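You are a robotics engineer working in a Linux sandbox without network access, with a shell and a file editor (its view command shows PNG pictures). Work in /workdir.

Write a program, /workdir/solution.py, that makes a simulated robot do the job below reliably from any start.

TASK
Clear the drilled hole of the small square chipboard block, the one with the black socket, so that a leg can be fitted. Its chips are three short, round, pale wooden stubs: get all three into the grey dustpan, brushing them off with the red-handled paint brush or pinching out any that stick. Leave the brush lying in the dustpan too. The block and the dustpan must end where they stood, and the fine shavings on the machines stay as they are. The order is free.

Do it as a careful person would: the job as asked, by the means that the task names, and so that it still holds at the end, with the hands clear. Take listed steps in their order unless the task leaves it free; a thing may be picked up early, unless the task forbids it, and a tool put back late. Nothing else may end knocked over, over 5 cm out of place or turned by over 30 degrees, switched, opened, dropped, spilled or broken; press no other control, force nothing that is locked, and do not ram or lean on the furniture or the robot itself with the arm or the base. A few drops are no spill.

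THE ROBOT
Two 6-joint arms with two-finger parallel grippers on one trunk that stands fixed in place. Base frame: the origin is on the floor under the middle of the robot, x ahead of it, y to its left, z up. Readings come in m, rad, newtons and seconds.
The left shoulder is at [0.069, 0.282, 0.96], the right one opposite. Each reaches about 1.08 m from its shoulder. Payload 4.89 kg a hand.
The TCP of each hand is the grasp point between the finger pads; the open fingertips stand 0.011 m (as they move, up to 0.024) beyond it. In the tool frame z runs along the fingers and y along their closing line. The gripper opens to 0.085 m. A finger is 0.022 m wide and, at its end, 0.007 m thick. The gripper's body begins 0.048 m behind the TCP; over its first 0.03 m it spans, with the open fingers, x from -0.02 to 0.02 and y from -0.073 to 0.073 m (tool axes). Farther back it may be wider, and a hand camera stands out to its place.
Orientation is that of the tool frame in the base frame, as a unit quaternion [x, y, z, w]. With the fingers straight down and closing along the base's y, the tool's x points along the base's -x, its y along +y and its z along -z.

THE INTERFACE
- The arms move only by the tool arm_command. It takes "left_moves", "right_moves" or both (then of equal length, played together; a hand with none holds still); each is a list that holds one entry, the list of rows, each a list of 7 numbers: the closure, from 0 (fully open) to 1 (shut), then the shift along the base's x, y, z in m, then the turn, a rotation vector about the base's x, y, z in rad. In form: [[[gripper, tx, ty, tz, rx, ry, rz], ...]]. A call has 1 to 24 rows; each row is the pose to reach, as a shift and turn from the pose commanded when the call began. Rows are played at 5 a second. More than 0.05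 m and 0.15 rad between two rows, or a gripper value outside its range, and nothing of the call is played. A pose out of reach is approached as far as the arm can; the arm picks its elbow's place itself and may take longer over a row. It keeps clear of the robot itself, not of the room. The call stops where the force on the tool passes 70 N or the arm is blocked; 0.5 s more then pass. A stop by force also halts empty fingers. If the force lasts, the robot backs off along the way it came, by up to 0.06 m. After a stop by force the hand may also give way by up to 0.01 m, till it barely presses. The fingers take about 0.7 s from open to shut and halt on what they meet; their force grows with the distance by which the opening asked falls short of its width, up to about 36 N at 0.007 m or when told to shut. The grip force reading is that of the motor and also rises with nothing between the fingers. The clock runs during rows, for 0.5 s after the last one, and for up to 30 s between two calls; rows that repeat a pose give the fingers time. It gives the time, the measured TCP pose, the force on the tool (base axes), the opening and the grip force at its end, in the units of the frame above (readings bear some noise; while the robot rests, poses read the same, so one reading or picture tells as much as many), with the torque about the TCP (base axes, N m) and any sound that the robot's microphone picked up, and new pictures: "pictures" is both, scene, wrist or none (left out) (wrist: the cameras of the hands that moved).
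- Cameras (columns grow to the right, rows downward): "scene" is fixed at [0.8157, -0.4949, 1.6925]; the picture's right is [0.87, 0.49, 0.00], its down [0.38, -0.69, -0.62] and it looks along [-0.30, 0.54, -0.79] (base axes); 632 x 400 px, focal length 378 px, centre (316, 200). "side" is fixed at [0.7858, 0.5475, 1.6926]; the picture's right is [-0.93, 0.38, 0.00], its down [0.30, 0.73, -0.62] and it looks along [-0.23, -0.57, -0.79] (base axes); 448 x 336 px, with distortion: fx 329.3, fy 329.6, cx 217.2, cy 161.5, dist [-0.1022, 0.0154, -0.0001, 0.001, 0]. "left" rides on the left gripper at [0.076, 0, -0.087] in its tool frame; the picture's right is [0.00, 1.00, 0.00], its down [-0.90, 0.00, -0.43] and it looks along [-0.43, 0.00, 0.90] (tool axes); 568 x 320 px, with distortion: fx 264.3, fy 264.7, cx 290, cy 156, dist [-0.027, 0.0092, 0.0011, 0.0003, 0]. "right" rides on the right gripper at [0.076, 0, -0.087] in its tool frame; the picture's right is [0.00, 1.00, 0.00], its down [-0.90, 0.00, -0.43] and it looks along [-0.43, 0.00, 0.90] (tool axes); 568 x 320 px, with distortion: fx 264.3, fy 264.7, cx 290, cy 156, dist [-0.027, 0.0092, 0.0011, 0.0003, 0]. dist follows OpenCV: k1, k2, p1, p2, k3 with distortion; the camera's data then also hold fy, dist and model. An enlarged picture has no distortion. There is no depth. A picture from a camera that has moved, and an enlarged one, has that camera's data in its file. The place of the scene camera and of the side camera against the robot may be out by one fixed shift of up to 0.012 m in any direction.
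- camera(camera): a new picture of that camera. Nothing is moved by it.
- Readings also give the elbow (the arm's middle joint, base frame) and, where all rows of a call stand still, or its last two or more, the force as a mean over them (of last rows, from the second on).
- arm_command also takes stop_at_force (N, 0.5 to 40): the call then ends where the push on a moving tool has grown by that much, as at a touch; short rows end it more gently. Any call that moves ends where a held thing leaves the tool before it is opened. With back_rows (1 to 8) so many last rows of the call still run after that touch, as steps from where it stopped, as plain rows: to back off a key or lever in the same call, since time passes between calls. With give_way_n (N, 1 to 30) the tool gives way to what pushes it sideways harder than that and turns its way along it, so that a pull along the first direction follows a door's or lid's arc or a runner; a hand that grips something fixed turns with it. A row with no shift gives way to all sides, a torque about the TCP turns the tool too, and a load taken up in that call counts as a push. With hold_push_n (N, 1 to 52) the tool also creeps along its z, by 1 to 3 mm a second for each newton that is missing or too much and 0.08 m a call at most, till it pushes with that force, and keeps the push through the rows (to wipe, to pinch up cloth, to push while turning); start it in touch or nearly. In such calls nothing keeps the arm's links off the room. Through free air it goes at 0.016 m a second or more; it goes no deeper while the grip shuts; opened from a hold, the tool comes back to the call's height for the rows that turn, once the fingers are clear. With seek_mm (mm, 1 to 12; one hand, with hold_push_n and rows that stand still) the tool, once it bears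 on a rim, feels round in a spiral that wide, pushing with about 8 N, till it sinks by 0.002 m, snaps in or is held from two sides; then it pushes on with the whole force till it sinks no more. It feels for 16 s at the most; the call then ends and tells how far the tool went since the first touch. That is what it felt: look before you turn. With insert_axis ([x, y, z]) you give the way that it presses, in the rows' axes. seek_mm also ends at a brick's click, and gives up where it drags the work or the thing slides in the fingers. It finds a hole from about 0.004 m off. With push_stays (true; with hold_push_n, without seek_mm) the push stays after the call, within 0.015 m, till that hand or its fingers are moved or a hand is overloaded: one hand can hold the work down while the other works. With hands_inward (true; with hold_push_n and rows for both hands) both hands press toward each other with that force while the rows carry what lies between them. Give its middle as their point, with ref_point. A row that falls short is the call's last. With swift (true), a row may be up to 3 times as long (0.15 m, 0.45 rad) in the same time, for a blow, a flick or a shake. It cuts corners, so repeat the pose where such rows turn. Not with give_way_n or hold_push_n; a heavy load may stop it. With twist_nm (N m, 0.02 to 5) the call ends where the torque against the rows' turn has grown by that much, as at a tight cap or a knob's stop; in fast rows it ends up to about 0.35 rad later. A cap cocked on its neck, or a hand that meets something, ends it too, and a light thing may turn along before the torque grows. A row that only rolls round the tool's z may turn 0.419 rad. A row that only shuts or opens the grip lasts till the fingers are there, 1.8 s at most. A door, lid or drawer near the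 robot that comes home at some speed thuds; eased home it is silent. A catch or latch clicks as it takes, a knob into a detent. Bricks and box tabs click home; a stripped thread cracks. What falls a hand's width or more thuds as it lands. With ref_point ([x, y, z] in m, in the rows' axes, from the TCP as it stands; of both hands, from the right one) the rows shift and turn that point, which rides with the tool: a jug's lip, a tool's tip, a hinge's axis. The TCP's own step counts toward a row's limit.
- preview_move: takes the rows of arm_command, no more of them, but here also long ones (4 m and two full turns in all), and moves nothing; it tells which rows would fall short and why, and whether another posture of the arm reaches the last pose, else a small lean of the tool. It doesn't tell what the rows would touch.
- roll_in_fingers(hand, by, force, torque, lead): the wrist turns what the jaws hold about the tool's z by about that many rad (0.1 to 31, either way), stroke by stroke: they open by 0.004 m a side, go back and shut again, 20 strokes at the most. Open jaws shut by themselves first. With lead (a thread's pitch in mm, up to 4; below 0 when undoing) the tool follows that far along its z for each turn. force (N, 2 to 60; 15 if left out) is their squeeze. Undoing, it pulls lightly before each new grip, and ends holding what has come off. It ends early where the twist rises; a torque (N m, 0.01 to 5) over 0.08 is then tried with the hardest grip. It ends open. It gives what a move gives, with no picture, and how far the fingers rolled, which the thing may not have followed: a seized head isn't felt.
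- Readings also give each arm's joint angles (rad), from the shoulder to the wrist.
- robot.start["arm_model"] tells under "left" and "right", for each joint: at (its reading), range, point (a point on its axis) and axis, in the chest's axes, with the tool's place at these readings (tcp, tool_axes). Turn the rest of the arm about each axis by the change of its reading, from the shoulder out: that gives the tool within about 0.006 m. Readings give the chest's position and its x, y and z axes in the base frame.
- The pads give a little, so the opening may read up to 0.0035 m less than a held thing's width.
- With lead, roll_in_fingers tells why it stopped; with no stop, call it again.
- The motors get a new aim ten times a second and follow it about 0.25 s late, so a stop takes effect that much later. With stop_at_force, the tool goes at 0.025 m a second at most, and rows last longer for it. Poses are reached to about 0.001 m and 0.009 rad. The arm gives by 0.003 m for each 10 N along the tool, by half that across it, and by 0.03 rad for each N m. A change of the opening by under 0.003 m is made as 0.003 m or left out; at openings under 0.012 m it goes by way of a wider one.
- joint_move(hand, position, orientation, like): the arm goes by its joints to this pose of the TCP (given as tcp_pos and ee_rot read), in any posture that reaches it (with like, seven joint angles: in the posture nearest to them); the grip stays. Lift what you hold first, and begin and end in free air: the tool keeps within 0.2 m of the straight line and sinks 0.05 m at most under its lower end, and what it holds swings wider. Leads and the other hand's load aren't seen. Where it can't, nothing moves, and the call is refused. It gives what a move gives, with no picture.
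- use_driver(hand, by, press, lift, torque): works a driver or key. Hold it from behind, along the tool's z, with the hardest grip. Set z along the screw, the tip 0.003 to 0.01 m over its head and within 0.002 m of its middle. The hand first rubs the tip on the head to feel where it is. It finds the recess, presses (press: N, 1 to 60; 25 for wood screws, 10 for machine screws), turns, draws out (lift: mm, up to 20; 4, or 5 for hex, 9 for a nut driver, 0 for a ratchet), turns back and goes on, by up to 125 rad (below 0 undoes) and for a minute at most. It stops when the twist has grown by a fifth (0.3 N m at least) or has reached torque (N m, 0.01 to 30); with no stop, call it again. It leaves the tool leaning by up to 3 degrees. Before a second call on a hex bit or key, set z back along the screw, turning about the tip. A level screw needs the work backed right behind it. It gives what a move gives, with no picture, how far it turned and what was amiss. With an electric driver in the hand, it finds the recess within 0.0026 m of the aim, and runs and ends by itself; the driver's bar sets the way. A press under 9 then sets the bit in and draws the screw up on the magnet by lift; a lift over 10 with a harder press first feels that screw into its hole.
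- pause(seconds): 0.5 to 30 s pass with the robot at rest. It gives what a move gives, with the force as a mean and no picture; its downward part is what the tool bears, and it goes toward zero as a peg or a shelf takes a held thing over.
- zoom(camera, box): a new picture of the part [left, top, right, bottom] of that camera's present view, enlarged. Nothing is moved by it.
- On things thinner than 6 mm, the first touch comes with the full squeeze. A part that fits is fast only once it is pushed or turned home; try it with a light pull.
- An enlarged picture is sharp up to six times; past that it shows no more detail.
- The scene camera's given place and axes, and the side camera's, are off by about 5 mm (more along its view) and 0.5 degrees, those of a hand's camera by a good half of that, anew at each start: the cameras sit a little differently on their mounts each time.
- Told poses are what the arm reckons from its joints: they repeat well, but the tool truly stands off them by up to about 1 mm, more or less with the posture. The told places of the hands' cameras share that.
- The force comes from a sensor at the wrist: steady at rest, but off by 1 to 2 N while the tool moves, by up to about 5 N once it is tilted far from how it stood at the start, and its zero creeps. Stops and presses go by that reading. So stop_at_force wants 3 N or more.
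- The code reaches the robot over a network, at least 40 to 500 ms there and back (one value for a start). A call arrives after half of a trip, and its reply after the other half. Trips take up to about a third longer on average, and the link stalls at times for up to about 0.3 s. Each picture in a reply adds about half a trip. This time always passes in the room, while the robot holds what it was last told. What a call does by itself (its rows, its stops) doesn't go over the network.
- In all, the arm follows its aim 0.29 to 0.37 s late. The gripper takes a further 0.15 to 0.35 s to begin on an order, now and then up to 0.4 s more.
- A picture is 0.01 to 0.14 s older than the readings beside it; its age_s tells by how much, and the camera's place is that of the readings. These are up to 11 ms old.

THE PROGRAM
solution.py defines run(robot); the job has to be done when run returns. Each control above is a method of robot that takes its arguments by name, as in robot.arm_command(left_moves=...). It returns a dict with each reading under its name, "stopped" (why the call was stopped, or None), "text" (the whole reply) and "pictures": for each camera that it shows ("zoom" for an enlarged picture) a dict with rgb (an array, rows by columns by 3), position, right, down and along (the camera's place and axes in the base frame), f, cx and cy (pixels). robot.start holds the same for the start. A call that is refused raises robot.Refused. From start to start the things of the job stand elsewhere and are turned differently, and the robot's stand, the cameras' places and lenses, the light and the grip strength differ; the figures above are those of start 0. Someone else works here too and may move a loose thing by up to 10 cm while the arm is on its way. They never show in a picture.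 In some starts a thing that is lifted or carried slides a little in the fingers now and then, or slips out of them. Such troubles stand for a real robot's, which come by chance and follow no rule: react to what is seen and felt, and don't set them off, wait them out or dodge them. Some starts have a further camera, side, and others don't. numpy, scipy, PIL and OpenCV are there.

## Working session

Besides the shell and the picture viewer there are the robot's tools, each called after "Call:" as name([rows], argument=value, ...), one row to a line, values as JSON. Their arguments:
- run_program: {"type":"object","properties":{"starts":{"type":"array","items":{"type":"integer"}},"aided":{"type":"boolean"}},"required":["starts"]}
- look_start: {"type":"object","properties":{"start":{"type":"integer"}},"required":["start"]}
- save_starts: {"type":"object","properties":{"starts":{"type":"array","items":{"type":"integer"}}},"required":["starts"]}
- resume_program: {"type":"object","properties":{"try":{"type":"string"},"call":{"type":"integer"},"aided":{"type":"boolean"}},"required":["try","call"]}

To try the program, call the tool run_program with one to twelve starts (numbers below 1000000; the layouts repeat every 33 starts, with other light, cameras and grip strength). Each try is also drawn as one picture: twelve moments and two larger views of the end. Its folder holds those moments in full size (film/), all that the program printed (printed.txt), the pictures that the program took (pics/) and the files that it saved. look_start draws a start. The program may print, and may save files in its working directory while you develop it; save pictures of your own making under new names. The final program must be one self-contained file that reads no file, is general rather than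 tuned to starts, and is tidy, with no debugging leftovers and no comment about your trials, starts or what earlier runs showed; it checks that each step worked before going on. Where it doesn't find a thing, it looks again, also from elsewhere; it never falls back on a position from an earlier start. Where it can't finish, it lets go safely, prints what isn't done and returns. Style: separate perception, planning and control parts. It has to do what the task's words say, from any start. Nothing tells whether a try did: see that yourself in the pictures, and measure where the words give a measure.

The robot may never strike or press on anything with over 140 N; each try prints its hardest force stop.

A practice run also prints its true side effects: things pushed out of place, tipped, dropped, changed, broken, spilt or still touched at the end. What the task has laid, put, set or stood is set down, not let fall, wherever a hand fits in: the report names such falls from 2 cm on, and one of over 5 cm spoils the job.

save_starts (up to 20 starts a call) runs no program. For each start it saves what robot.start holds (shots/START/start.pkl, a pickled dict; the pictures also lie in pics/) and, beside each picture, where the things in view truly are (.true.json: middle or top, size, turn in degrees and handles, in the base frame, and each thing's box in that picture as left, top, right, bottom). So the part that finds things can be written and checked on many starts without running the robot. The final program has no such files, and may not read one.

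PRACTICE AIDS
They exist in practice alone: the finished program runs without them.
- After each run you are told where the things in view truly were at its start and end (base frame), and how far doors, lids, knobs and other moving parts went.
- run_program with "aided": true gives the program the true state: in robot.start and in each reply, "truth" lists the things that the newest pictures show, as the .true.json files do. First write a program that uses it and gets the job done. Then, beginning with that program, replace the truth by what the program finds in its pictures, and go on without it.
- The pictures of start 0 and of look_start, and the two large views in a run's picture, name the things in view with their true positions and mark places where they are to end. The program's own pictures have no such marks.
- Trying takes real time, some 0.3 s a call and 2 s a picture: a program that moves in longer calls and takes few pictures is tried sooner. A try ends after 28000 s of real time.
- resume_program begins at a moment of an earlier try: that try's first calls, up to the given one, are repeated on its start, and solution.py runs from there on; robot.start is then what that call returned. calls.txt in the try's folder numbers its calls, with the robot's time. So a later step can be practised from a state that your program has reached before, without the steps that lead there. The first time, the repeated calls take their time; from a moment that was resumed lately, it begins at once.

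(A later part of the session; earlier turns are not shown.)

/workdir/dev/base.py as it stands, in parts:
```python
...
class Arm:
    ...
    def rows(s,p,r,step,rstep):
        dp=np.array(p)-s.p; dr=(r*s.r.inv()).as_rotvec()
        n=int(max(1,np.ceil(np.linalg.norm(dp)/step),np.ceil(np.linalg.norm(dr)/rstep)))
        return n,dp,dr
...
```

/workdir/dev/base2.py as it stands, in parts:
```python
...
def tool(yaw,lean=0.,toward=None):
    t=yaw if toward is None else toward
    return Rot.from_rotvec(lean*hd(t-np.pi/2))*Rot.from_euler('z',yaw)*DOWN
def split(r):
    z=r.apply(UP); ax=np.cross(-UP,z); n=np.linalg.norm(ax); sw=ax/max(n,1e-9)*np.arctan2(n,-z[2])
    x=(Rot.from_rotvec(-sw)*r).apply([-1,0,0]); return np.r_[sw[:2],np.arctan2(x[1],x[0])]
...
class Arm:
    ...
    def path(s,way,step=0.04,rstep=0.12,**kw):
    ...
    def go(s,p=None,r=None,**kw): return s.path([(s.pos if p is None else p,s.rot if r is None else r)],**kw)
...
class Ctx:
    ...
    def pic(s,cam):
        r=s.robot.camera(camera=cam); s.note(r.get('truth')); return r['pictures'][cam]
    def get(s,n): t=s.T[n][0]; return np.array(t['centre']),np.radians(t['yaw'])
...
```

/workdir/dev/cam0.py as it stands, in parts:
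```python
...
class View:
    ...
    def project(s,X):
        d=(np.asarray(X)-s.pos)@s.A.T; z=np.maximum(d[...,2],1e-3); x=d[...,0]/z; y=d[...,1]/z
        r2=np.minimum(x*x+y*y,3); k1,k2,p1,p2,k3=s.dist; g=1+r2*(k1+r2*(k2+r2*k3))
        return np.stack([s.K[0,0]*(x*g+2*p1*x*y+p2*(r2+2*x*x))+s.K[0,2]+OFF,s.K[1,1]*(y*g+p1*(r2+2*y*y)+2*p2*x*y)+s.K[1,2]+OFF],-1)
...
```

```bash
cd /workdir; cat > dev/exp5.py <<'E'
def run(robot):
    c=Ctx(robot); L,R=c.L,c.R; V=[]
    def add(tag,arm,p):
        p=dict(p); p.update(tag=tag,side=arm.side,tcp=arm.pos,q=arm.rot.as_quat(),width=arm.width); V.append(p)
    add('L0',L,robot.start['pictures']['left']); add('R0',R,robot.start['pictures']['right'])
    def look(tag,arm,p,yaw,lean=0.):
        arm.go(np.array(p,float),tool(np.radians(yaw),np.radians(lean))); add(tag,arm,c.pic(arm.side))
    if 'block' not in c.T: L.go(L.pos+[0.1,0,-0.05]); c.pic('left')
    B,_=c.get('block'); B[2]=0.9
    look('R1',R,[B[0]-0.06,-0.27,1.24],0)
    look('R2',R,[B[0]-0.06,-0.25,1.24],70)
    look('R3',R,[B[0]-0.08,-0.22,1.24],0,25)
    R.go([0.45,-0.4,1.24],tool(0))
    look('L1',L,B+[0,0,0.14],0); look('L2',L,B+[-0.03,0,0.16],-80); look('L3',L,B+[-0.03,0,0.16],80); look('L4',L,B+[-0.08,-0.27,0.33],0)
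    pickle.dump(dict(views=V,truth=c.T,model=robot.start['arm_model']),open('views.pkl','wb'))
E
cat dev/base2.py dev/exp5.py > solution.py
```

```text
(no output)
```

Call:
run_program(starts=[2,6,9,15,27,31,25,37], aided=true)

```text
start 2: the program ran to its end; ended at 26 s after 15 calls; force stops 0; side effects: none; picture: runs/019_start2/film.png
truly, at the start (base frame, m): wooden dowel middle [0.82, 0.247, 0.939], turned -90.0 degrees; dustpan top [0.77, -0.063, 0.905], turned -90.0 degrees; wooden dowel middle [0.82, 0.207, 0.923], turned -90.0 degrees; wooden dowel middle [0.78, 0.247, 0.923], turned -90.0 degrees; oil brush middle [1.006, -0.272, 0.908], turned 165.0 degrees; leg socket middle [0.82, 0.247, 0.925], slid to 0.0 (shut 0.0, open 0.012); leg block middle [0.82, 0.247, 0.909], turned -90.0 degrees; dustpan middle [0.77, -0.025, 0.932], turned -90.0 degrees; pine filler strip middle [0.715, -0.473, 0.909], turned -93.0 degrees
truly, at the end (base frame, m): wooden dowel middle [0.82, 0.247, 0.939], turned -90.0 degrees; dustpan top [0.77, -0.063, 0.905], turned -90.0 degrees; wooden dowel middle [0.82, 0.207, 0.923], turned -90.0 degrees; wooden dowel middle [0.78, 0.247, 0.923], turned -90.0 degrees; oil brush middle [1.006, -0.272, 0.908], turned 165.0 degrees; dustpan middle [0.77, -0.025, 0.932], turned -90.0 degrees; arbor press ram middle [1.03, -0.1, 1.102], slid to -0.0 (shut 0.0, open 0.068); leg socket middle [0.82, 0.247, 0.925], slid to 0.0 (shut 0.0, open 0.012); leg block middle [0.82, 0.247, 0.909], turned -90.0 degrees; arbor press lever middle [1.011, -0.154, 1.315], turned to -0.0 degrees (shut 0.0, open 70.0); pine filler strip middle [0.715, -0.473, 0.909], turned -93.0 degrees
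truly, parts that move: leg socket slides from 0 (shut) to 12 (open) mm: 0 at the start, 0 to 0 on the way, 0 at the end; arbor press lever turns from 0 (shut) to 70 (open) degrees: -0 at the start, -0 to -0 on the way, -0 at the end; arbor press ram slides from 0 (shut) to 68 (open) mm: -0 at the start, -0 to -0 on the way, -0 at the end; sanding disc turns from 0 (shut) to 360 (open) degrees: 0 at the start, 0 to 0 on the way, 0 at the end; disc sander switch turns from 0 (shut) to 50 (open) degrees: -0 at the start, -0 to -0 on the way, -0 at the end; hinge borer switch turns from 0 (shut) to 50 (open) degrees: -0 at the start, -0 to -0 on the way, -0 at the end; cup bit turns from 0 (shut) to 360 (open) degrees: 0 at the start, 0 to 0 on the way, 0 at the end
short left [ 0.74  -0.023  1.23 ] [0.7531 0.0519 1.1829] 0.382 [-0.4  0.  -0.2] [0.314, 0.935, 0.0, 0.063, 1.004, 1.566, 0.696]

start 6: the program ran to its end; ended at 27 s after 15 calls; force stops 0; side effects: none; picture: runs/019_start6/film.png
truly, at the start (base frame, m): wooden dowel middle [0.72, 0.389, 0.939], turned -90.0 degrees; dustpan top [0.67, 0.079, 0.905], turned -90.0 degrees; wooden dowel middle [0.72, 0.349, 0.923], turned -90.0 degrees; wooden dowel middle [0.68, 0.389, 0.923], turned -90.0 degrees; oil brush middle [0.838, -0.126, 0.908], turned -179.0 degrees; leg socket middle [0.72, 0.389, 0.925], slid to 0.0 (shut 0.0, open 0.012); leg block middle [0.72, 0.389, 0.909], turned -90.0 degrees; dustpan middle [0.67, 0.117, 0.932], turned -90.0 degrees; hinge borer lever middle [0.842, 0.663, 1.445], turned to -0.0 degrees (shut 0.0, open 45.0); hinge borer switch middle [0.932, 0.55, 0.994], turned to -0.0 degrees (shut 0.0, open 50.0)
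truly, at the end (base frame, m): wooden dowel middle [0.72, 0.389, 0.939], turned -90.0 degrees; dustpan top [0.67, 0.079, 0.905], turned -90.0 degrees; wooden dowel middle [0.72, 0.349, 0.923], turned -90.0 degrees; wooden dowel middle [0.68, 0.389, 0.923], turned -90.0 degrees; oil brush middle [0.838, -0.126, 0.908], turned -179.0 degrees; dustpan middle [0.67, 0.117, 0.932], turned -90.0 degrees; arbor press lever middle [0.911, -0.055, 1.315], turned to -0.0 degrees (shut 0.0, open 70.0); arbor press ram middle [0.93, 0.0, 1.102], slid to -0.0 (shut 0.0, open 0.068); pine filler strip middle [0.615, -0.331, 0.909], turned -93.0 degrees; leg socket middle [0.72, 0.389, 0.925], slid to 0.0 (shut 0.0, open 0.012); leg block middle [0.72, 0.389, 0.909], turned -90.0 degrees; disc sander switch middle [0.777, -0.48, 0.964], turned to -0.0 degrees (shut 0.0, open 50.0)
truly, parts that move: leg socket slides from 0 (shut) to 12 (open) mm: 0 at the start, 0 to 0 on the way, 0 at the end; hinge borer lever turns from 0 (shut) to 45 (open) degrees: -0 at the start, -0 to -0 on the way, -0 at the end; hinge borer switch turns from 0 (shut) to 50 (open) degrees: -0 at the start, -0 to -0 on the way, -0 at the end; sanding disc turns from 0 (shut) to 360 (open) degrees: 0 at the start, 0 to 0 on the way, 0 at the end; arbor press lever turns from 0 (shut) to 70 (open) degrees: -0 at the start, -0 to -0 on the way, -0 at the end; arbor press ram slides from 0 (shut) to 68 (open) mm: -0 at the start, -0 to -0 on the way, -0 at the end; disc sander switch turns from 0 (shut) to 50 (open) degrees: -0 at the start, -0 to -0 on the way, -0 at the end; hinge borer head slides from 0 (shut) to 75 (open) mm: -0 at the start, -0 to -0 on the way, -0 at the end

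start 9: the program ran to its end; ended at 27 s after 15 calls; force stops 0; side effects: none; picture: runs/019_start9/film.png
truly, at the start (base frame, m): wooden dowel middle [0.82, 0.366, 0.939], turned -90.0 degrees; dustpan top [0.77, 0.056, 0.905], turned -90.0 degrees; wooden dowel middle [0.82, 0.326, 0.923], turned -90.0 degrees; wooden dowel middle [0.78, 0.366, 0.923], turned -90.0 degrees; oil brush middle [0.82, -0.208, 0.908], turned 111.0 degrees; leg socket middle [0.82, 0.366, 0.925], slid to 0.0 (shut 0.0, open 0.012); leg block middle [0.82, 0.366, 0.909], turned -90.0 degrees
truly, at the end (base frame, m): wooden dowel middle [0.82, 0.366, 0.939], turned -90.0 degrees; dustpan top [0.77, 0.056, 0.905], turned -90.0 degrees; wooden dowel middle [0.82, 0.326, 0.923], turned -90.0 degrees; wooden dowel middle [0.78, 0.366, 0.923], turned -90.0 degrees; oil brush middle [0.82, -0.208, 0.908], turned 111.0 degrees; dustpan middle [0.77, 0.094, 0.932], turned -90.0 degrees; arbor press lever middle [1.011, -0.105, 1.315], turned to -0.0 degrees (shut 0.0, open 70.0); arbor press ram middle [1.03, -0.05, 1.102], slid to -0.0 (shut 0.0, open 0.068); leg socket middle [0.82, 0.366, 0.925], slid to 0.0 (shut 0.0, open 0.012); leg block middle [0.82, 0.366, 0.909], turned -90.0 degrees; pine filler strip middle [0.715, -0.354, 0.909], turned -93.0 degrees
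truly, parts that move: leg socket slides from 0 (shut) to 12 (open) mm: 0 at the start, 0 to 0 on the way, 0 at the end; arbor press lever turns from 0 (shut) to 70 (open) degrees: -0 at the start, -0 to -0 on the way, -0 at the end; sanding disc turns from 0 (shut) to 360 (open) degrees: 0 at the start, 0 to 0 on the way, 0 at the end; arbor press ram slides from 0 (shut) to 68 (open) mm: -0 at the start, -0 to -0 on the way, -0 at the end; disc sander switch turns from 0 (shut) to 50 (open) degrees: -0 at the start, -0 to -0 on the way, -0 at the end; hinge borer switch turns from 0 (shut) to 50 (open) degrees: -0 at the start, -0 to -0 on the way, -0 at the end; cup bit turns from 0 (shut) to 360 (open) degrees: 0 at the start, 0 to 0 on the way, 0 at the end; hinge borer head slides from 0 (shut) to 75 (open) mm: -0 at the start, -0 to -0 on the way, -0 at the end

start 15: the program ran to its end; ended at 29 s after 15 calls; force stops 0; side effects: none; picture: runs/019_start15/film.png
truly, at the start (base frame, m): wooden dowel middle [0.82, 0.381, 0.939], turned -90.0 degrees; dustpan top [0.77, 0.071, 0.905], turned -90.0 degrees; wooden dowel middle [0.82, 0.341, 0.923], turned -90.0 degrees; wooden dowel middle [0.78, 0.381, 0.923], turned -90.0 degrees; oil brush middle [0.84, -0.17, 0.908], turned 24.0 degrees; leg socket middle [0.82, 0.381, 0.925], slid to 0.0 (shut 0.0, open 0.012); leg block middle [0.82, 0.381, 0.909], turned -90.0 degrees
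truly, at the end (base frame, m): wooden dowel middle [0.82, 0.381, 0.939], turned -90.0 degrees; dustpan top [0.77, 0.071, 0.905], turned -90.0 degrees; wooden dowel middle [0.82, 0.341, 0.923], turned -90.0 degrees; wooden dowel middle [0.78, 0.381, 0.923], turned -90.0 degrees; oil brush middle [0.84, -0.17, 0.908], turned 24.0 degrees; dustpan middle [0.77, 0.109, 0.932], turned -90.0 degrees; arbor press lever middle [1.011, -0.054, 1.315], turned to -0.0 degrees (shut 0.0, open 70.0); arbor press ram middle [1.03, 0.0, 1.102], slid to -0.0 (shut 0.0, open 0.068); leg socket middle [0.82, 0.381, 0.925], slid to 0.0 (shut 0.0, open 0.012); leg block middle [0.82, 0.381, 0.909], turned -90.0 degrees; pine filler strip middle [0.715, -0.339, 0.909], turned -93.0 degrees
truly, parts that move: leg socket slides from 0 (shut) to 12 (open) mm: 0 at the start, 0 to 0 on the way, 0 at the end; sanding disc turns from 0 (shut) to 360 (open) degrees: 0 at the start, 0 to 0 on the way, 0 at the end; arbor press lever turns from 0 (shut) to 70 (open) degrees: -0 at the start, -0 to -0 on the way, -0 at the end; arbor press ram slides from 0 (shut) to 68 (open) mm: -0 at the start, -0 to -0 on the way, -0 at the end; disc sander switch turns from 0 (shut) to 50 (open) degrees: -0 at the start, -0 to -0 on the way, -0 at the end; hinge borer switch turns from 0 (shut) to 50 (open) degrees: -0 at the start, -0 to -0 on the way, -0 at the end; cup bit turns from 0 (shut) to 360 (open) degrees: 0 at the start, 0 to 0 on the way, 0 at the end; hinge borer head slides from 0 (shut) to 75 (open) mm: -0 at the start, -0 to -0 on the way, -0 at the end

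start 27: the program ran to its end; ended at 25 s after 15 calls; force stops 0; side effects: none; picture: runs/019_start27/film.png
truly, at the start (base frame, m): wooden dowel middle [0.72, 0.238, 0.939], turned -90.0 degrees; dustpan top [0.67, -0.072, 0.905], turned -90.0 degrees; wooden dowel middle [0.72, 0.198, 0.923], turned -90.0 degrees; wooden dowel middle [0.68, 0.238, 0.923], turned -90.0 degrees; oil brush middle [0.748, -0.329, 0.908], turned -175.0 degrees; leg socket middle [0.72, 0.238, 0.925], slid to 0.0 (shut 0.0, open 0.012); leg block middle [0.72, 0.238, 0.909], turned -90.0 degrees; dustpan middle [0.67, -0.034, 0.932], turned -90.0 degrees
truly, at the end (base frame, m): wooden dowel middle [0.72, 0.238, 0.939], turned -90.0 degrees; dustpan top [0.67, -0.072, 0.905], turned -90.0 degrees; wooden dowel middle [0.72, 0.198, 0.923], turned -90.0 degrees; wooden dowel middle [0.68, 0.238, 0.923], turned -90.0 degrees; oil brush middle [0.748, -0.329, 0.908], turned -175.0 degrees; arbor press lever middle [0.911, -0.154, 1.315], turned to -0.0 degrees (shut 0.0, open 70.0); dustpan middle [0.67, -0.034, 0.932], turned -90.0 degrees; arbor press ram middle [0.93, -0.1, 1.102], slid to -0.0 (shut 0.0, open 0.068); pine filler strip middle [0.615, -0.482, 0.909], turned -93.0 degrees; leg socket middle [0.72, 0.238, 0.925], slid to 0.0 (shut 0.0, open 0.012); leg block middle [0.72, 0.238, 0.909], turned -90.0 degrees
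truly, parts that move: leg socket slides from 0 (shut) to 12 (open) mm: 0 at the start, 0 to 0 on the way, 0 at the end; arbor press lever turns from 0 (shut) to 70 (open) degrees: -0 at the start, -0 to -0 on the way, -0 at the end; arbor press ram slides from 0 (shut) to 68 (open) mm: -0 at the start, -0 to -0 on the way, -0 at the end; sanding disc turns from 0 (shut) to 360 (open) degrees: 0 at the start, 0 to 0 on the way, 0 at the end; disc sander switch turns from 0 (shut) to 50 (open) degrees: -0 at the start, -0 to -0 on the way, -0 at the end; hinge borer switch turns from 0 (shut) to 50 (open) degrees: -0 at the start, -0 to -0 on the way, -0 at the end; cup bit turns from 0 (shut) to 360 (open) degrees: 0 at the start, 0 to 0 on the way, 0 at the end

start 31: the program ran to its end; ended at 28 s after 15 calls; force stops 0; side effects: none; picture: runs/019_start31/film.png
truly, at the start (base frame, m): wooden dowel middle [0.77, 0.396, 0.939], turned -90.0 degrees; dustpan top [0.72, 0.086, 0.905], turned -90.0 degrees; wooden dowel middle [0.77, 0.356, 0.923], turned -90.0 degrees; wooden dowel middle [0.73, 0.396, 0.923], turned -90.0 degrees; oil brush middle [0.935, -0.21, 0.908], turned -171.0 degrees; leg socket middle [0.77, 0.396, 0.925], slid to 0.0 (shut 0.0, open 0.012); leg block middle [0.77, 0.396, 0.909], turned -90.0 degrees
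truly, at the end (base frame, m): wooden dowel middle [0.77, 0.396, 0.939], turned -90.0 degrees; dustpan top [0.72, 0.086, 0.905], turned -90.0 degrees; wooden dowel middle [0.77, 0.356, 0.923], turned -90.0 degrees; wooden dowel middle [0.73, 0.396, 0.923], turned -90.0 degrees; oil brush middle [0.935, -0.21, 0.908], turned -171.0 degrees; dustpan middle [0.72, 0.124, 0.932], turned -90.0 degrees; arbor press lever middle [0.961, -0.055, 1.315], turned to -0.0 degrees (shut 0.0, open 70.0); arbor press ram middle [0.98, 0.0, 1.102], slid to -0.0 (shut 0.0, open 0.068); pine filler strip middle [0.665, -0.324, 0.909], turned -93.0 degrees; leg socket middle [0.77, 0.396, 0.925], slid to 0.0 (shut 0.0, open 0.012); leg block middle [0.77, 0.396, 0.909], turned -90.0 degrees
truly, parts that move: leg socket slides from 0 (shut) to 12 (open) mm: 0 at the start, 0 to 0 on the way, 0 at the end; sanding disc turns from 0 (shut) to 360 (open) degrees: 0 at the start, 0 to 0 on the way, 0 at the end; arbor press lever turns from 0 (shut) to 70 (open) degrees: -0 at the start, -0 to -0 on the way, -0 at the end; arbor press ram slides from 0 (shut) to 68 (open) mm: -0 at the start, -0 to -0 on the way, -0 at the end; disc sander switch turns from 0 (shut) to 50 (open) degrees: -0 at the start, -0 to -0 on the way, -0 at the end; hinge borer switch turns from 0 (shut) to 50 (open) degrees: -0 at the start, -0 to -0 on the way, -0 at the end; cup bit turns from 0 (shut) to 360 (open) degrees: 0 at the start, 0 to 0 on the way, 0 at the end; hinge borer head slides from 0 (shut) to 75 (open) mm: -0 at the start, -0 to -0 on the way, -0 at the end

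start 25: the program ran to its end; ended at 34 s after 17 calls; force stops 0; side effects: none; picture: runs/019_start25/film.png
truly, at the start (base frame, m): wooden dowel middle [0.77, 0.392, 0.939], turned -90.0 degrees; dustpan top [0.722, 0.063, 0.905], turned -95.0 degrees; wooden dowel middle [0.77, 0.352, 0.923], turned -90.0 degrees; wooden dowel middle [0.73, 0.392, 0.923], turned -90.0 degrees; oil brush middle [0.871, -0.176, 0.908], turned -4.0 degrees; pine filler strip middle [0.665, -0.328, 0.909], turned -93.0 degrees; dustpan middle [0.725, 0.1, 0.932], turned -95.0 degrees
truly, at the end (base frame, m): wooden dowel middle [0.77, 0.392, 0.939], turned -90.0 degrees; dustpan top [0.722, 0.063, 0.905], turned -95.0 degrees; wooden dowel middle [0.77, 0.352, 0.923], turned -90.0 degrees; wooden dowel middle [0.73, 0.392, 0.923], turned -90.0 degrees; oil brush middle [0.871, -0.176, 0.908], turned -4.0 degrees; dustpan middle [0.725, 0.1, 0.932], turned -95.0 degrees; arbor press lever middle [0.961, -0.055, 1.315], turned to -0.0 degrees (shut 0.0, open 70.0); arbor press ram middle [0.98, 0.0, 1.102], slid to -0.0 (shut 0.0, open 0.068); pine filler strip middle [0.665, -0.328, 0.909], turned -93.0 degrees; leg socket middle [0.77, 0.392, 0.925], slid to 0.0 (shut 0.0, open 0.012); leg block middle [0.77, 0.392, 0.909], turned -90.0 degrees
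truly, parts that move: leg socket slides from 0 (shut) to 12 (open) mm: 0 at the start, 0 to 0 on the way, 0 at the end; sanding disc turns from 0 (shut) to 360 (open) degrees: 0 at the start, 0 to 0 on the way, 0 at the end; arbor press lever turns from 0 (shut) to 70 (open) degrees: -0 at the start, -0 to -0 on the way, -0 at the end; arbor press ram slides from 0 (shut) to 68 (open) mm: -0 at the start, -0 to -0 on the way, -0 at the end; disc sander switch turns from 0 (shut) to 50 (open) degrees: -0 at the start, -0 to -0 on the way, -0 at the end; cup bit turns from 0 (shut) to 360 (open) degrees: 0 at the start, 0 to 0 on the way, 0 at the end; hinge borer head slides from 0 (shut) to 75 (open) mm: -0 at the start, -0 to -0 on the way, -0 at the end

start 37: the program ran to its end; ended at 28 s after 15 calls; force stops 0; side effects: none; picture: runs/019_start37/film.png
truly, at the start (base frame, m): wooden dowel middle [0.77, 0.226, 0.939], turned -90.0 degrees; dustpan top [0.72, -0.084, 0.905], turned -90.0 degrees; wooden dowel middle [0.77, 0.186, 0.923], turned -90.0 degrees; wooden dowel middle [0.73, 0.226, 0.923], turned -90.0 degrees; oil brush middle [0.869, -0.316, 0.908], turned 176.0 degrees; leg socket middle [0.77, 0.226, 0.925], slid to 0.0 (shut 0.0, open 0.012); leg block middle [0.77, 0.226, 0.909], turned -90.0 degrees; dustpan middle [0.72, -0.046, 0.932], turned -90.0 degrees; pine filler strip middle [0.665, -0.494, 0.909], turned -93.0 degrees
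truly, at the end (base frame, m): wooden dowel middle [0.77, 0.226, 0.939], turned -90.0 degrees; dustpan top [0.72, -0.084, 0.905], turned -90.0 degrees; wooden dowel middle [0.77, 0.186, 0.923], turned -90.0 degrees; wooden dowel middle [0.73, 0.226, 0.923], turned -90.0 degrees; oil brush middle [0.869, -0.316, 0.908], turned 176.0 degrees; dustpan middle [0.72, -0.046, 0.932], turned -90.0 degrees; arbor press ram middle [0.98, -0.1, 1.102], slid to -0.0 (shut 0.0, open 0.068); arbor press lever middle [0.961, -0.155, 1.315], turned to -0.0 degrees (shut 0.0, open 70.0); leg socket middle [0.77, 0.226, 0.925], slid to 0.0 (shut 0.0, open 0.012); leg block middle [0.77, 0.226, 0.909], turned -90.0 degrees; pine filler strip middle [0.665, -0.494, 0.909], turned -93.0 degrees
truly, parts that move: leg socket slides from 0 (shut) to 12 (open) mm: 0 at the start, 0 to 0 on the way, 0 at the end; arbor press lever turns from 0 (shut) to 70 (open) degrees: -0 at the start, -0 to -0 on the way, -0 at the end; arbor press ram slides from 0 (shut) to 68 (open) mm: -0 at the start, -0 to -0 on the way, -0 at the end; sanding disc turns from 0 (shut) to 360 (open) degrees: 0 at the start, 0 to 0 on the way, 0 at the end; disc sander switch turns from 0 (shut) to 50 (open) degrees: -0 at the start, -0 to -0 on the way, -0 at the end; hinge borer switch turns from 0 (shut) to 50 (open) degrees: -0 at the start, -0 to -0 on the way, -0 at the end; cup bit turns from 0 (shut) to 360 (open) degrees: 0 at the start, 0 to 0 on the way, 0 at the end
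short left [ 0.69  -0.044  1.23 ] [ 0.6964 -0.0072  1.2068] 0.19 [ 0.5  0.5 -0.1] [0.415, 0.908, 0.0, 0.044, 0.953, 1.569, 0.606]
```

```bash
cd /workdir; cat > dev/vm.py <<'E'
import sys,pickle,cv2,numpy as np
tags=sys.argv[1].split(','); W=int(sys.argv[2]); rows=[]
for f in sys.argv[3:]:
    V={v['tag']:v for v in pickle.load(open(f'runs/{f}/views.pkl','rb'))['views']}
    r=[]
    for t in tags:
        im=cv2.resize(V[t]['rgb'][:,:,::-1],(W,W*320//568),interpolation=cv2.INTER_AREA); cv2.putText(im,f[4:]+' '+t,(3,12),0,0.4,(0,255,255),1); r.append(im)
    rows.append(np.hstack(r))
cv2.imwrite('pics/a.png',np.vstack(rows))
E
python3 dev/vm.py L1,L2,L3,L4 450 019_start2 019_start6 019_start9 019_start25 019_start37; cp pics/a.png pics/b.png; python3 dev/vm.py R0,R1,R2,R3 450 019_start2 019_start6 019_start9 019_start27 019_start31
```

```text
(no output)
```

View /workdir/pics/b.png

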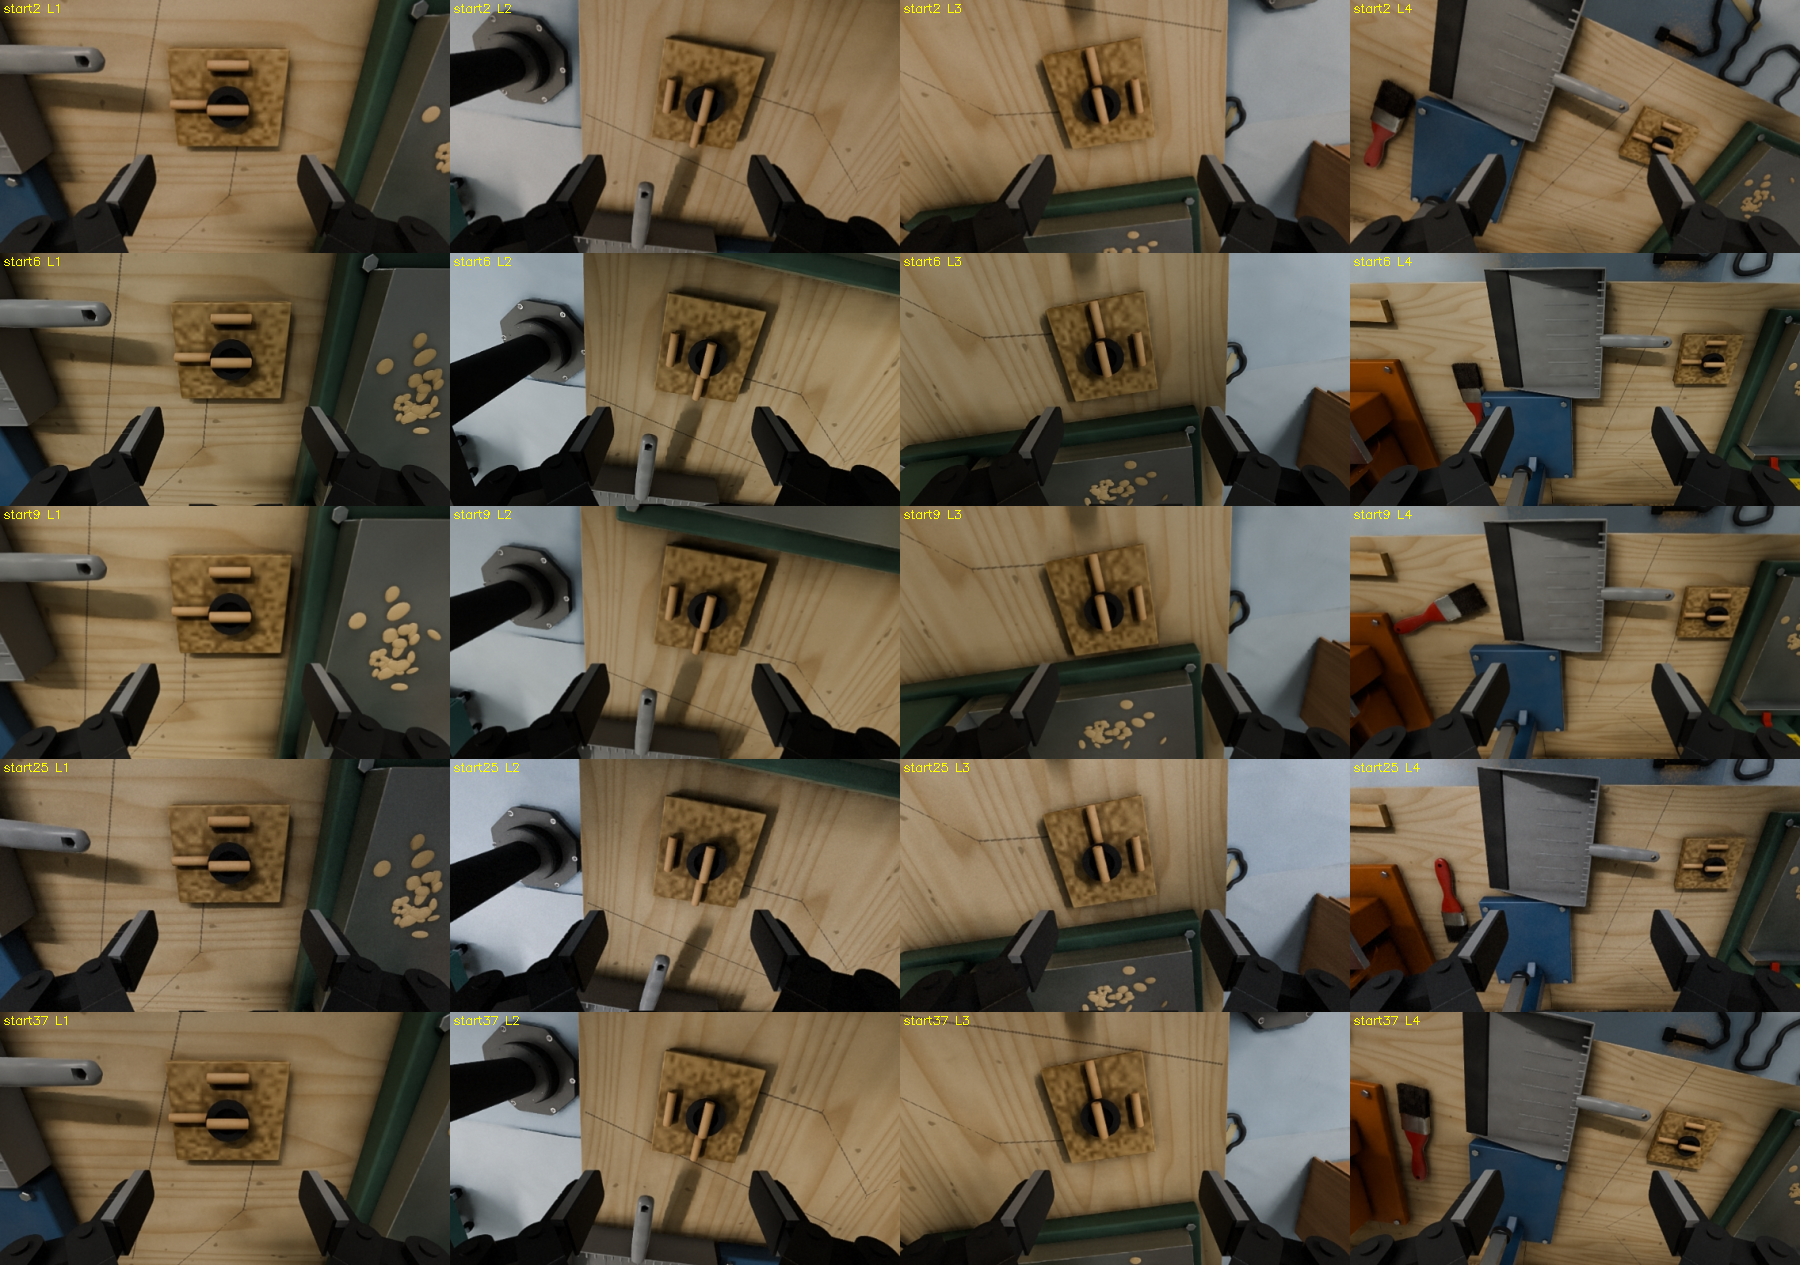

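View /workdir/pics/a.png

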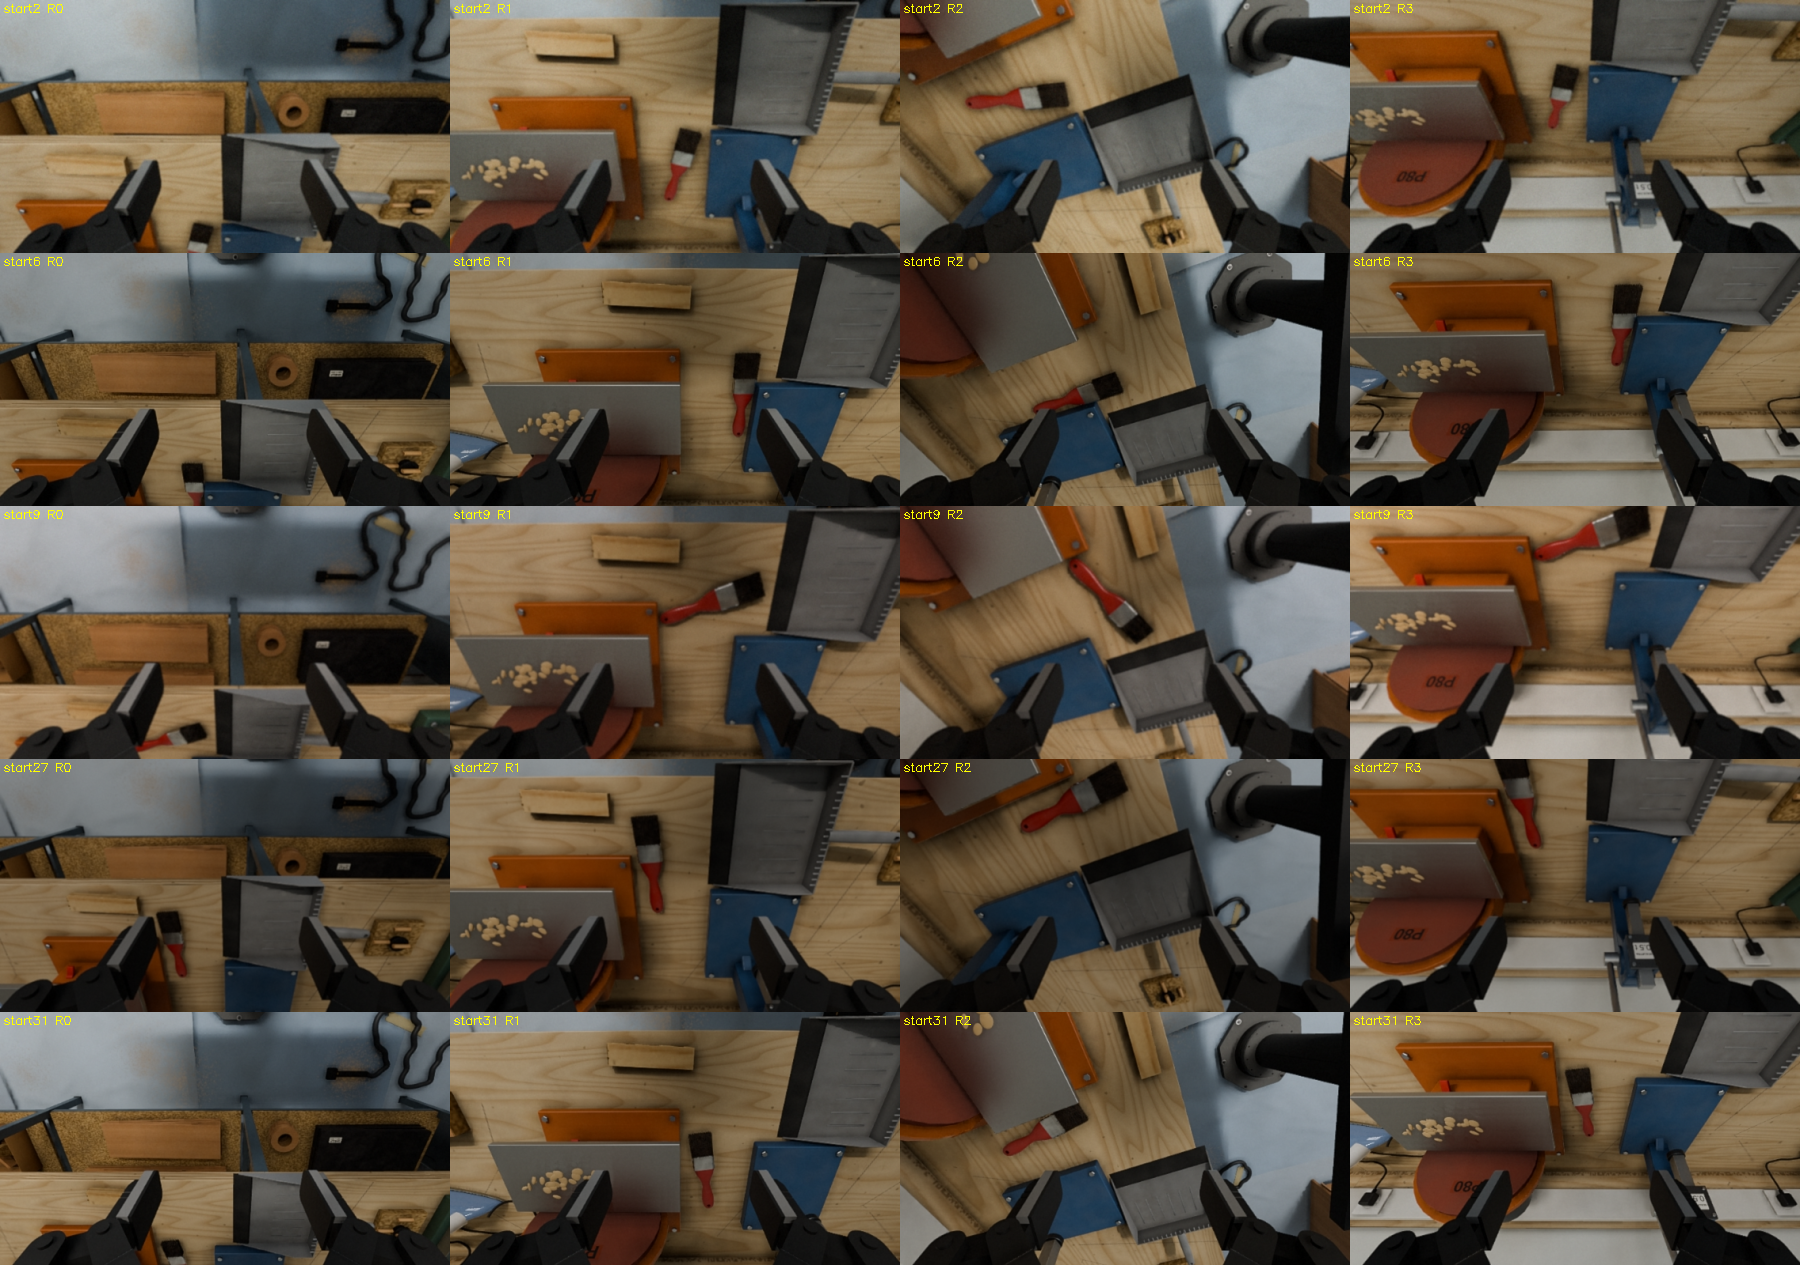

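```bash
cd /workdir; cat > dev/col.py <<'E'
import sys,glob; sys.path.insert(0,'dev')
from cam0 import *
def chroma(rgb):
    l=np.log(rgb.astype(np.float32)+4); return np.stack([l[...,0]-l[...,1],l[...,1]-l[...,2],l.mean(-1)],-1)
for f in sorted(glob.glob('runs/019*/views.pkl')):
    d=pickle.load(open(f,'rb')); T=d['truth']; V={v['tag']:View(v) for v in d['views']}
    B=np.array(T['block'][0]['centre']); P=np.array(T['dustpan'][0]['centre']); Br=np.array(T['brush'][0]['centre']); b=np.radians(T['brush'][0]['yaw']); ram=np.array(T['ram'][0]['centre'])
    def S(v,p,r=2):
        u=v.project(np.array(p)); c=chroma(v.rgb)[int(u[1])-r:int(u[1])+r+1,int(u[0])-r:int(u[0])+r+1]; return np.median(c.reshape(-1,3),0)
    def bench(v):
        c=chroma(v.rgb)[v.free>0]; m=(c[:,0]>0.08)&(c[:,0]<0.4)&(c[:,1]>0.2)&(c[:,1]<0.8); return np.median(c[m],0)
    fm=lambda n,x:'%s %.2f %.2f %.1f'%(n,*x)
    v=V['L1']; w=bench(v)
    print(f[8:16],fm('wood',w),'|',fm('F',S(v,B+[-0.04,0,0.016],1)-w),fm('T',S(v,B+[0,0,0.032],1)-w),fm('blk',S(v,B+[0.03,0.035,0.009],8)-w),fm('sock',S(v,B+[0.016,0,0.025],1)-w),fm('hdl',S(v,[*(P[:2]+[0,0.13]),0.955],1)-w))
    v=V['R1']; w=bench(v)
    print('        ',fm('wood',w),'|',fm('red',S(v,Br+0.0*np.array([np.cos(b),np.sin(b),0]),1)-w),fm('pan',S(v,[*(P[:2]+[0,-0.07]),0.905])-w),fm('lip',S(v,[*(P[:2]+[0,-0.15]),0.905])-w),fm('blue',S(v,[ram[0]-0.1,ram[1]-0.05,0.93])-w),fm('org',S(v,[ram[0]-0.19,ram[1]-0.33,0.92])-w),fm('disc',S(v,[ram[0]-0.05,ram[1]-0.42,1.1])-w))
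E
python3 dev/col.py
```

```text
_start15 wood 0.18 0.36 4.8 | F 0.12 0.20 -0.2 T 0.11 0.09 0.0 blk 0.11 0.34 -0.3 sock -0.10 -0.32 -1.6 hdl -0.17 -0.32 -0.1
         wood 0.19 0.41 4.3 | red 1.55 0.77 -1.5 pan -0.16 -0.32 -0.2 lip -0.13 -0.27 -1.6 blue -0.66 -0.67 -0.6 org 0.62 1.73 -1.2 disc -0.19 -0.31 -1.8
_start2/ wood 0.19 0.33 4.8 | F 0.08 0.09 0.0 T 0.08 0.10 0.0 blk 0.10 0.31 -0.3 sock -0.15 -0.24 -1.6 hdl -0.15 -0.27 -0.0
         wood 0.16 0.34 4.8 | red 0.92 -0.06 -0.7 pan -0.16 -0.28 -0.4 lip -0.16 -0.28 -1.9 blue -0.63 -0.60 -0.7 org 0.59 2.46 -1.3 disc -0.07 -0.29 -1.9
_start25 wood 0.17 0.31 4.7 | F 0.13 0.20 -0.2 T 0.09 0.16 -0.1 blk 0.09 0.27 -0.3 sock -0.09 -0.35 -1.6 hdl -0.16 -0.32 0.1
         wood 0.15 0.32 4.6 | red 1.48 0.37 -1.3 pan -0.18 -0.33 -0.2 lip -0.15 -0.32 -1.5 blue -0.67 -0.66 -0.6 org 0.62 2.03 -1.4 disc -0.15 -0.12 -2.6
_start27 wood 0.19 0.35 4.7 | F 0.05 0.02 0.2 T 0.05 0.01 0.2 blk 0.10 0.31 -0.3 sock -0.08 -0.25 -1.7 hdl -0.16 -0.33 0.1
         wood 0.21 0.39 4.5 | red 1.21 0.09 -1.2 pan -0.18 -0.33 -0.5 lip -0.14 -0.30 -2.1 blue -0.66 -0.67 -0.8 org 0.60 2.10 -1.2 disc -0.21 -0.39 -1.5
_start31 wood 0.21 0.36 4.6 | F 0.11 0.15 -0.1 T 0.09 0.11 0.1 blk 0.10 0.32 -0.4 sock -0.11 -0.31 -1.6 hdl -0.17 -0.33 -0.0
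         wood 0.19 0.36 4.6 | red 0.96 -0.07 -0.9 pan -0.17 -0.31 -0.2 lip -0.15 -0.27 -1.5 blue -0.64 -0.65 -0.6 org 0.62 2.03 -1.3 disc -0.19 -0.36 -3.0
_start37 wood 0.19 0.36 4.7 | F 0.06 0.03 0.2 T 0.05 0.02 0.2 blk 0.10 0.31 -0.3 sock -0.19 -0.30 -1.8 hdl -0.18 -0.33 -0.1
         wood 0.18 0.35 4.6 | red 1.40 0.52 -1.4 pan -0.18 -0.31 -0.5 lip -0.26 -0.25 -2.2 blue -0.69 -0.67 -0.8 org 0.61 2.12 -1.2 disc -0.27 -0.35 -2.2
_start6/ wood 0.16 0.37 4.6 | F 0.07 0.03 0.2 T 0.08 0.09 0.2 blk 0.10 0.31 -0.4 sock -0.16 -0.27 -1.6 hdl -0.18 -0.34 0.1
         wood 0.19 0.39 4.6 | red 1.03 -0.03 -0.8 pan -0.18 -0.34 -0.2 lip -0.15 -0.29 -1.6 blue -0.68 -0.67 -0.6 org 0.62 1.89 -1.4 disc -0.04 -0.22 -2.1
_start9/ wood 0.18 0.37 4.7 | F 0.05 0.01 0.2 T 0.06 0.00 0.2 blk 0.11 0.34 -0.5 sock -0.18 -0.31 -1.6 hdl -0.17 -0.32 0.0
         wood 0.23 0.39 4.6 | red 1.40 0.30 -1.3 pan -0.18 -0.33 -0.2 lip -0.18 -0.27 -1.6 blue -0.66 -0.68 -0.7 org 0.61 2.05 -1.3 disc -0.19 -0.34 -1.5
```

```bash
cd /workdir; cat > dev/col2.py <<'E'
import sys,glob; sys.path.insert(0,'dev')
from cam0 import *
rows=[]
for f in ['019_start2','019_start25','019_start37']:
    d=pickle.load(open(f'runs/{f}/views.pkl','rb')); V={v['tag']:v for v in d['views']}; r=[]
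    for t in ('L1','L2'):
        rgb=V[t]['rgb']; l=np.log(cv2.GaussianBlur(rgb.astype(np.float32),(0,0),0.8)+4); a=l[...,0]-l[...,1]; b=l[...,1]-l[...,2]
        m=(a>0.08)&(a<0.4)&(b>0.2)&(b<0.8); a=a-np.median(a[m]); b=b-np.median(b[m])
        p=a-0.33*b
        im=np.repeat(np.clip(100+p*2200,0,255).astype(np.uint8)[...,None],3,2)
        r+=[cv2.resize(x[20:220,170:420],None,fx=1.8,fy=1.8,interpolation=cv2.INTER_CUBIC) for x in (rgb[:,:,::-1],im)]
    rows.append(np.hstack(r))
cv2.imwrite('pics/a.png',np.vstack(rows))
E
python3 dev/col2.py
```

```text
(no output)
```

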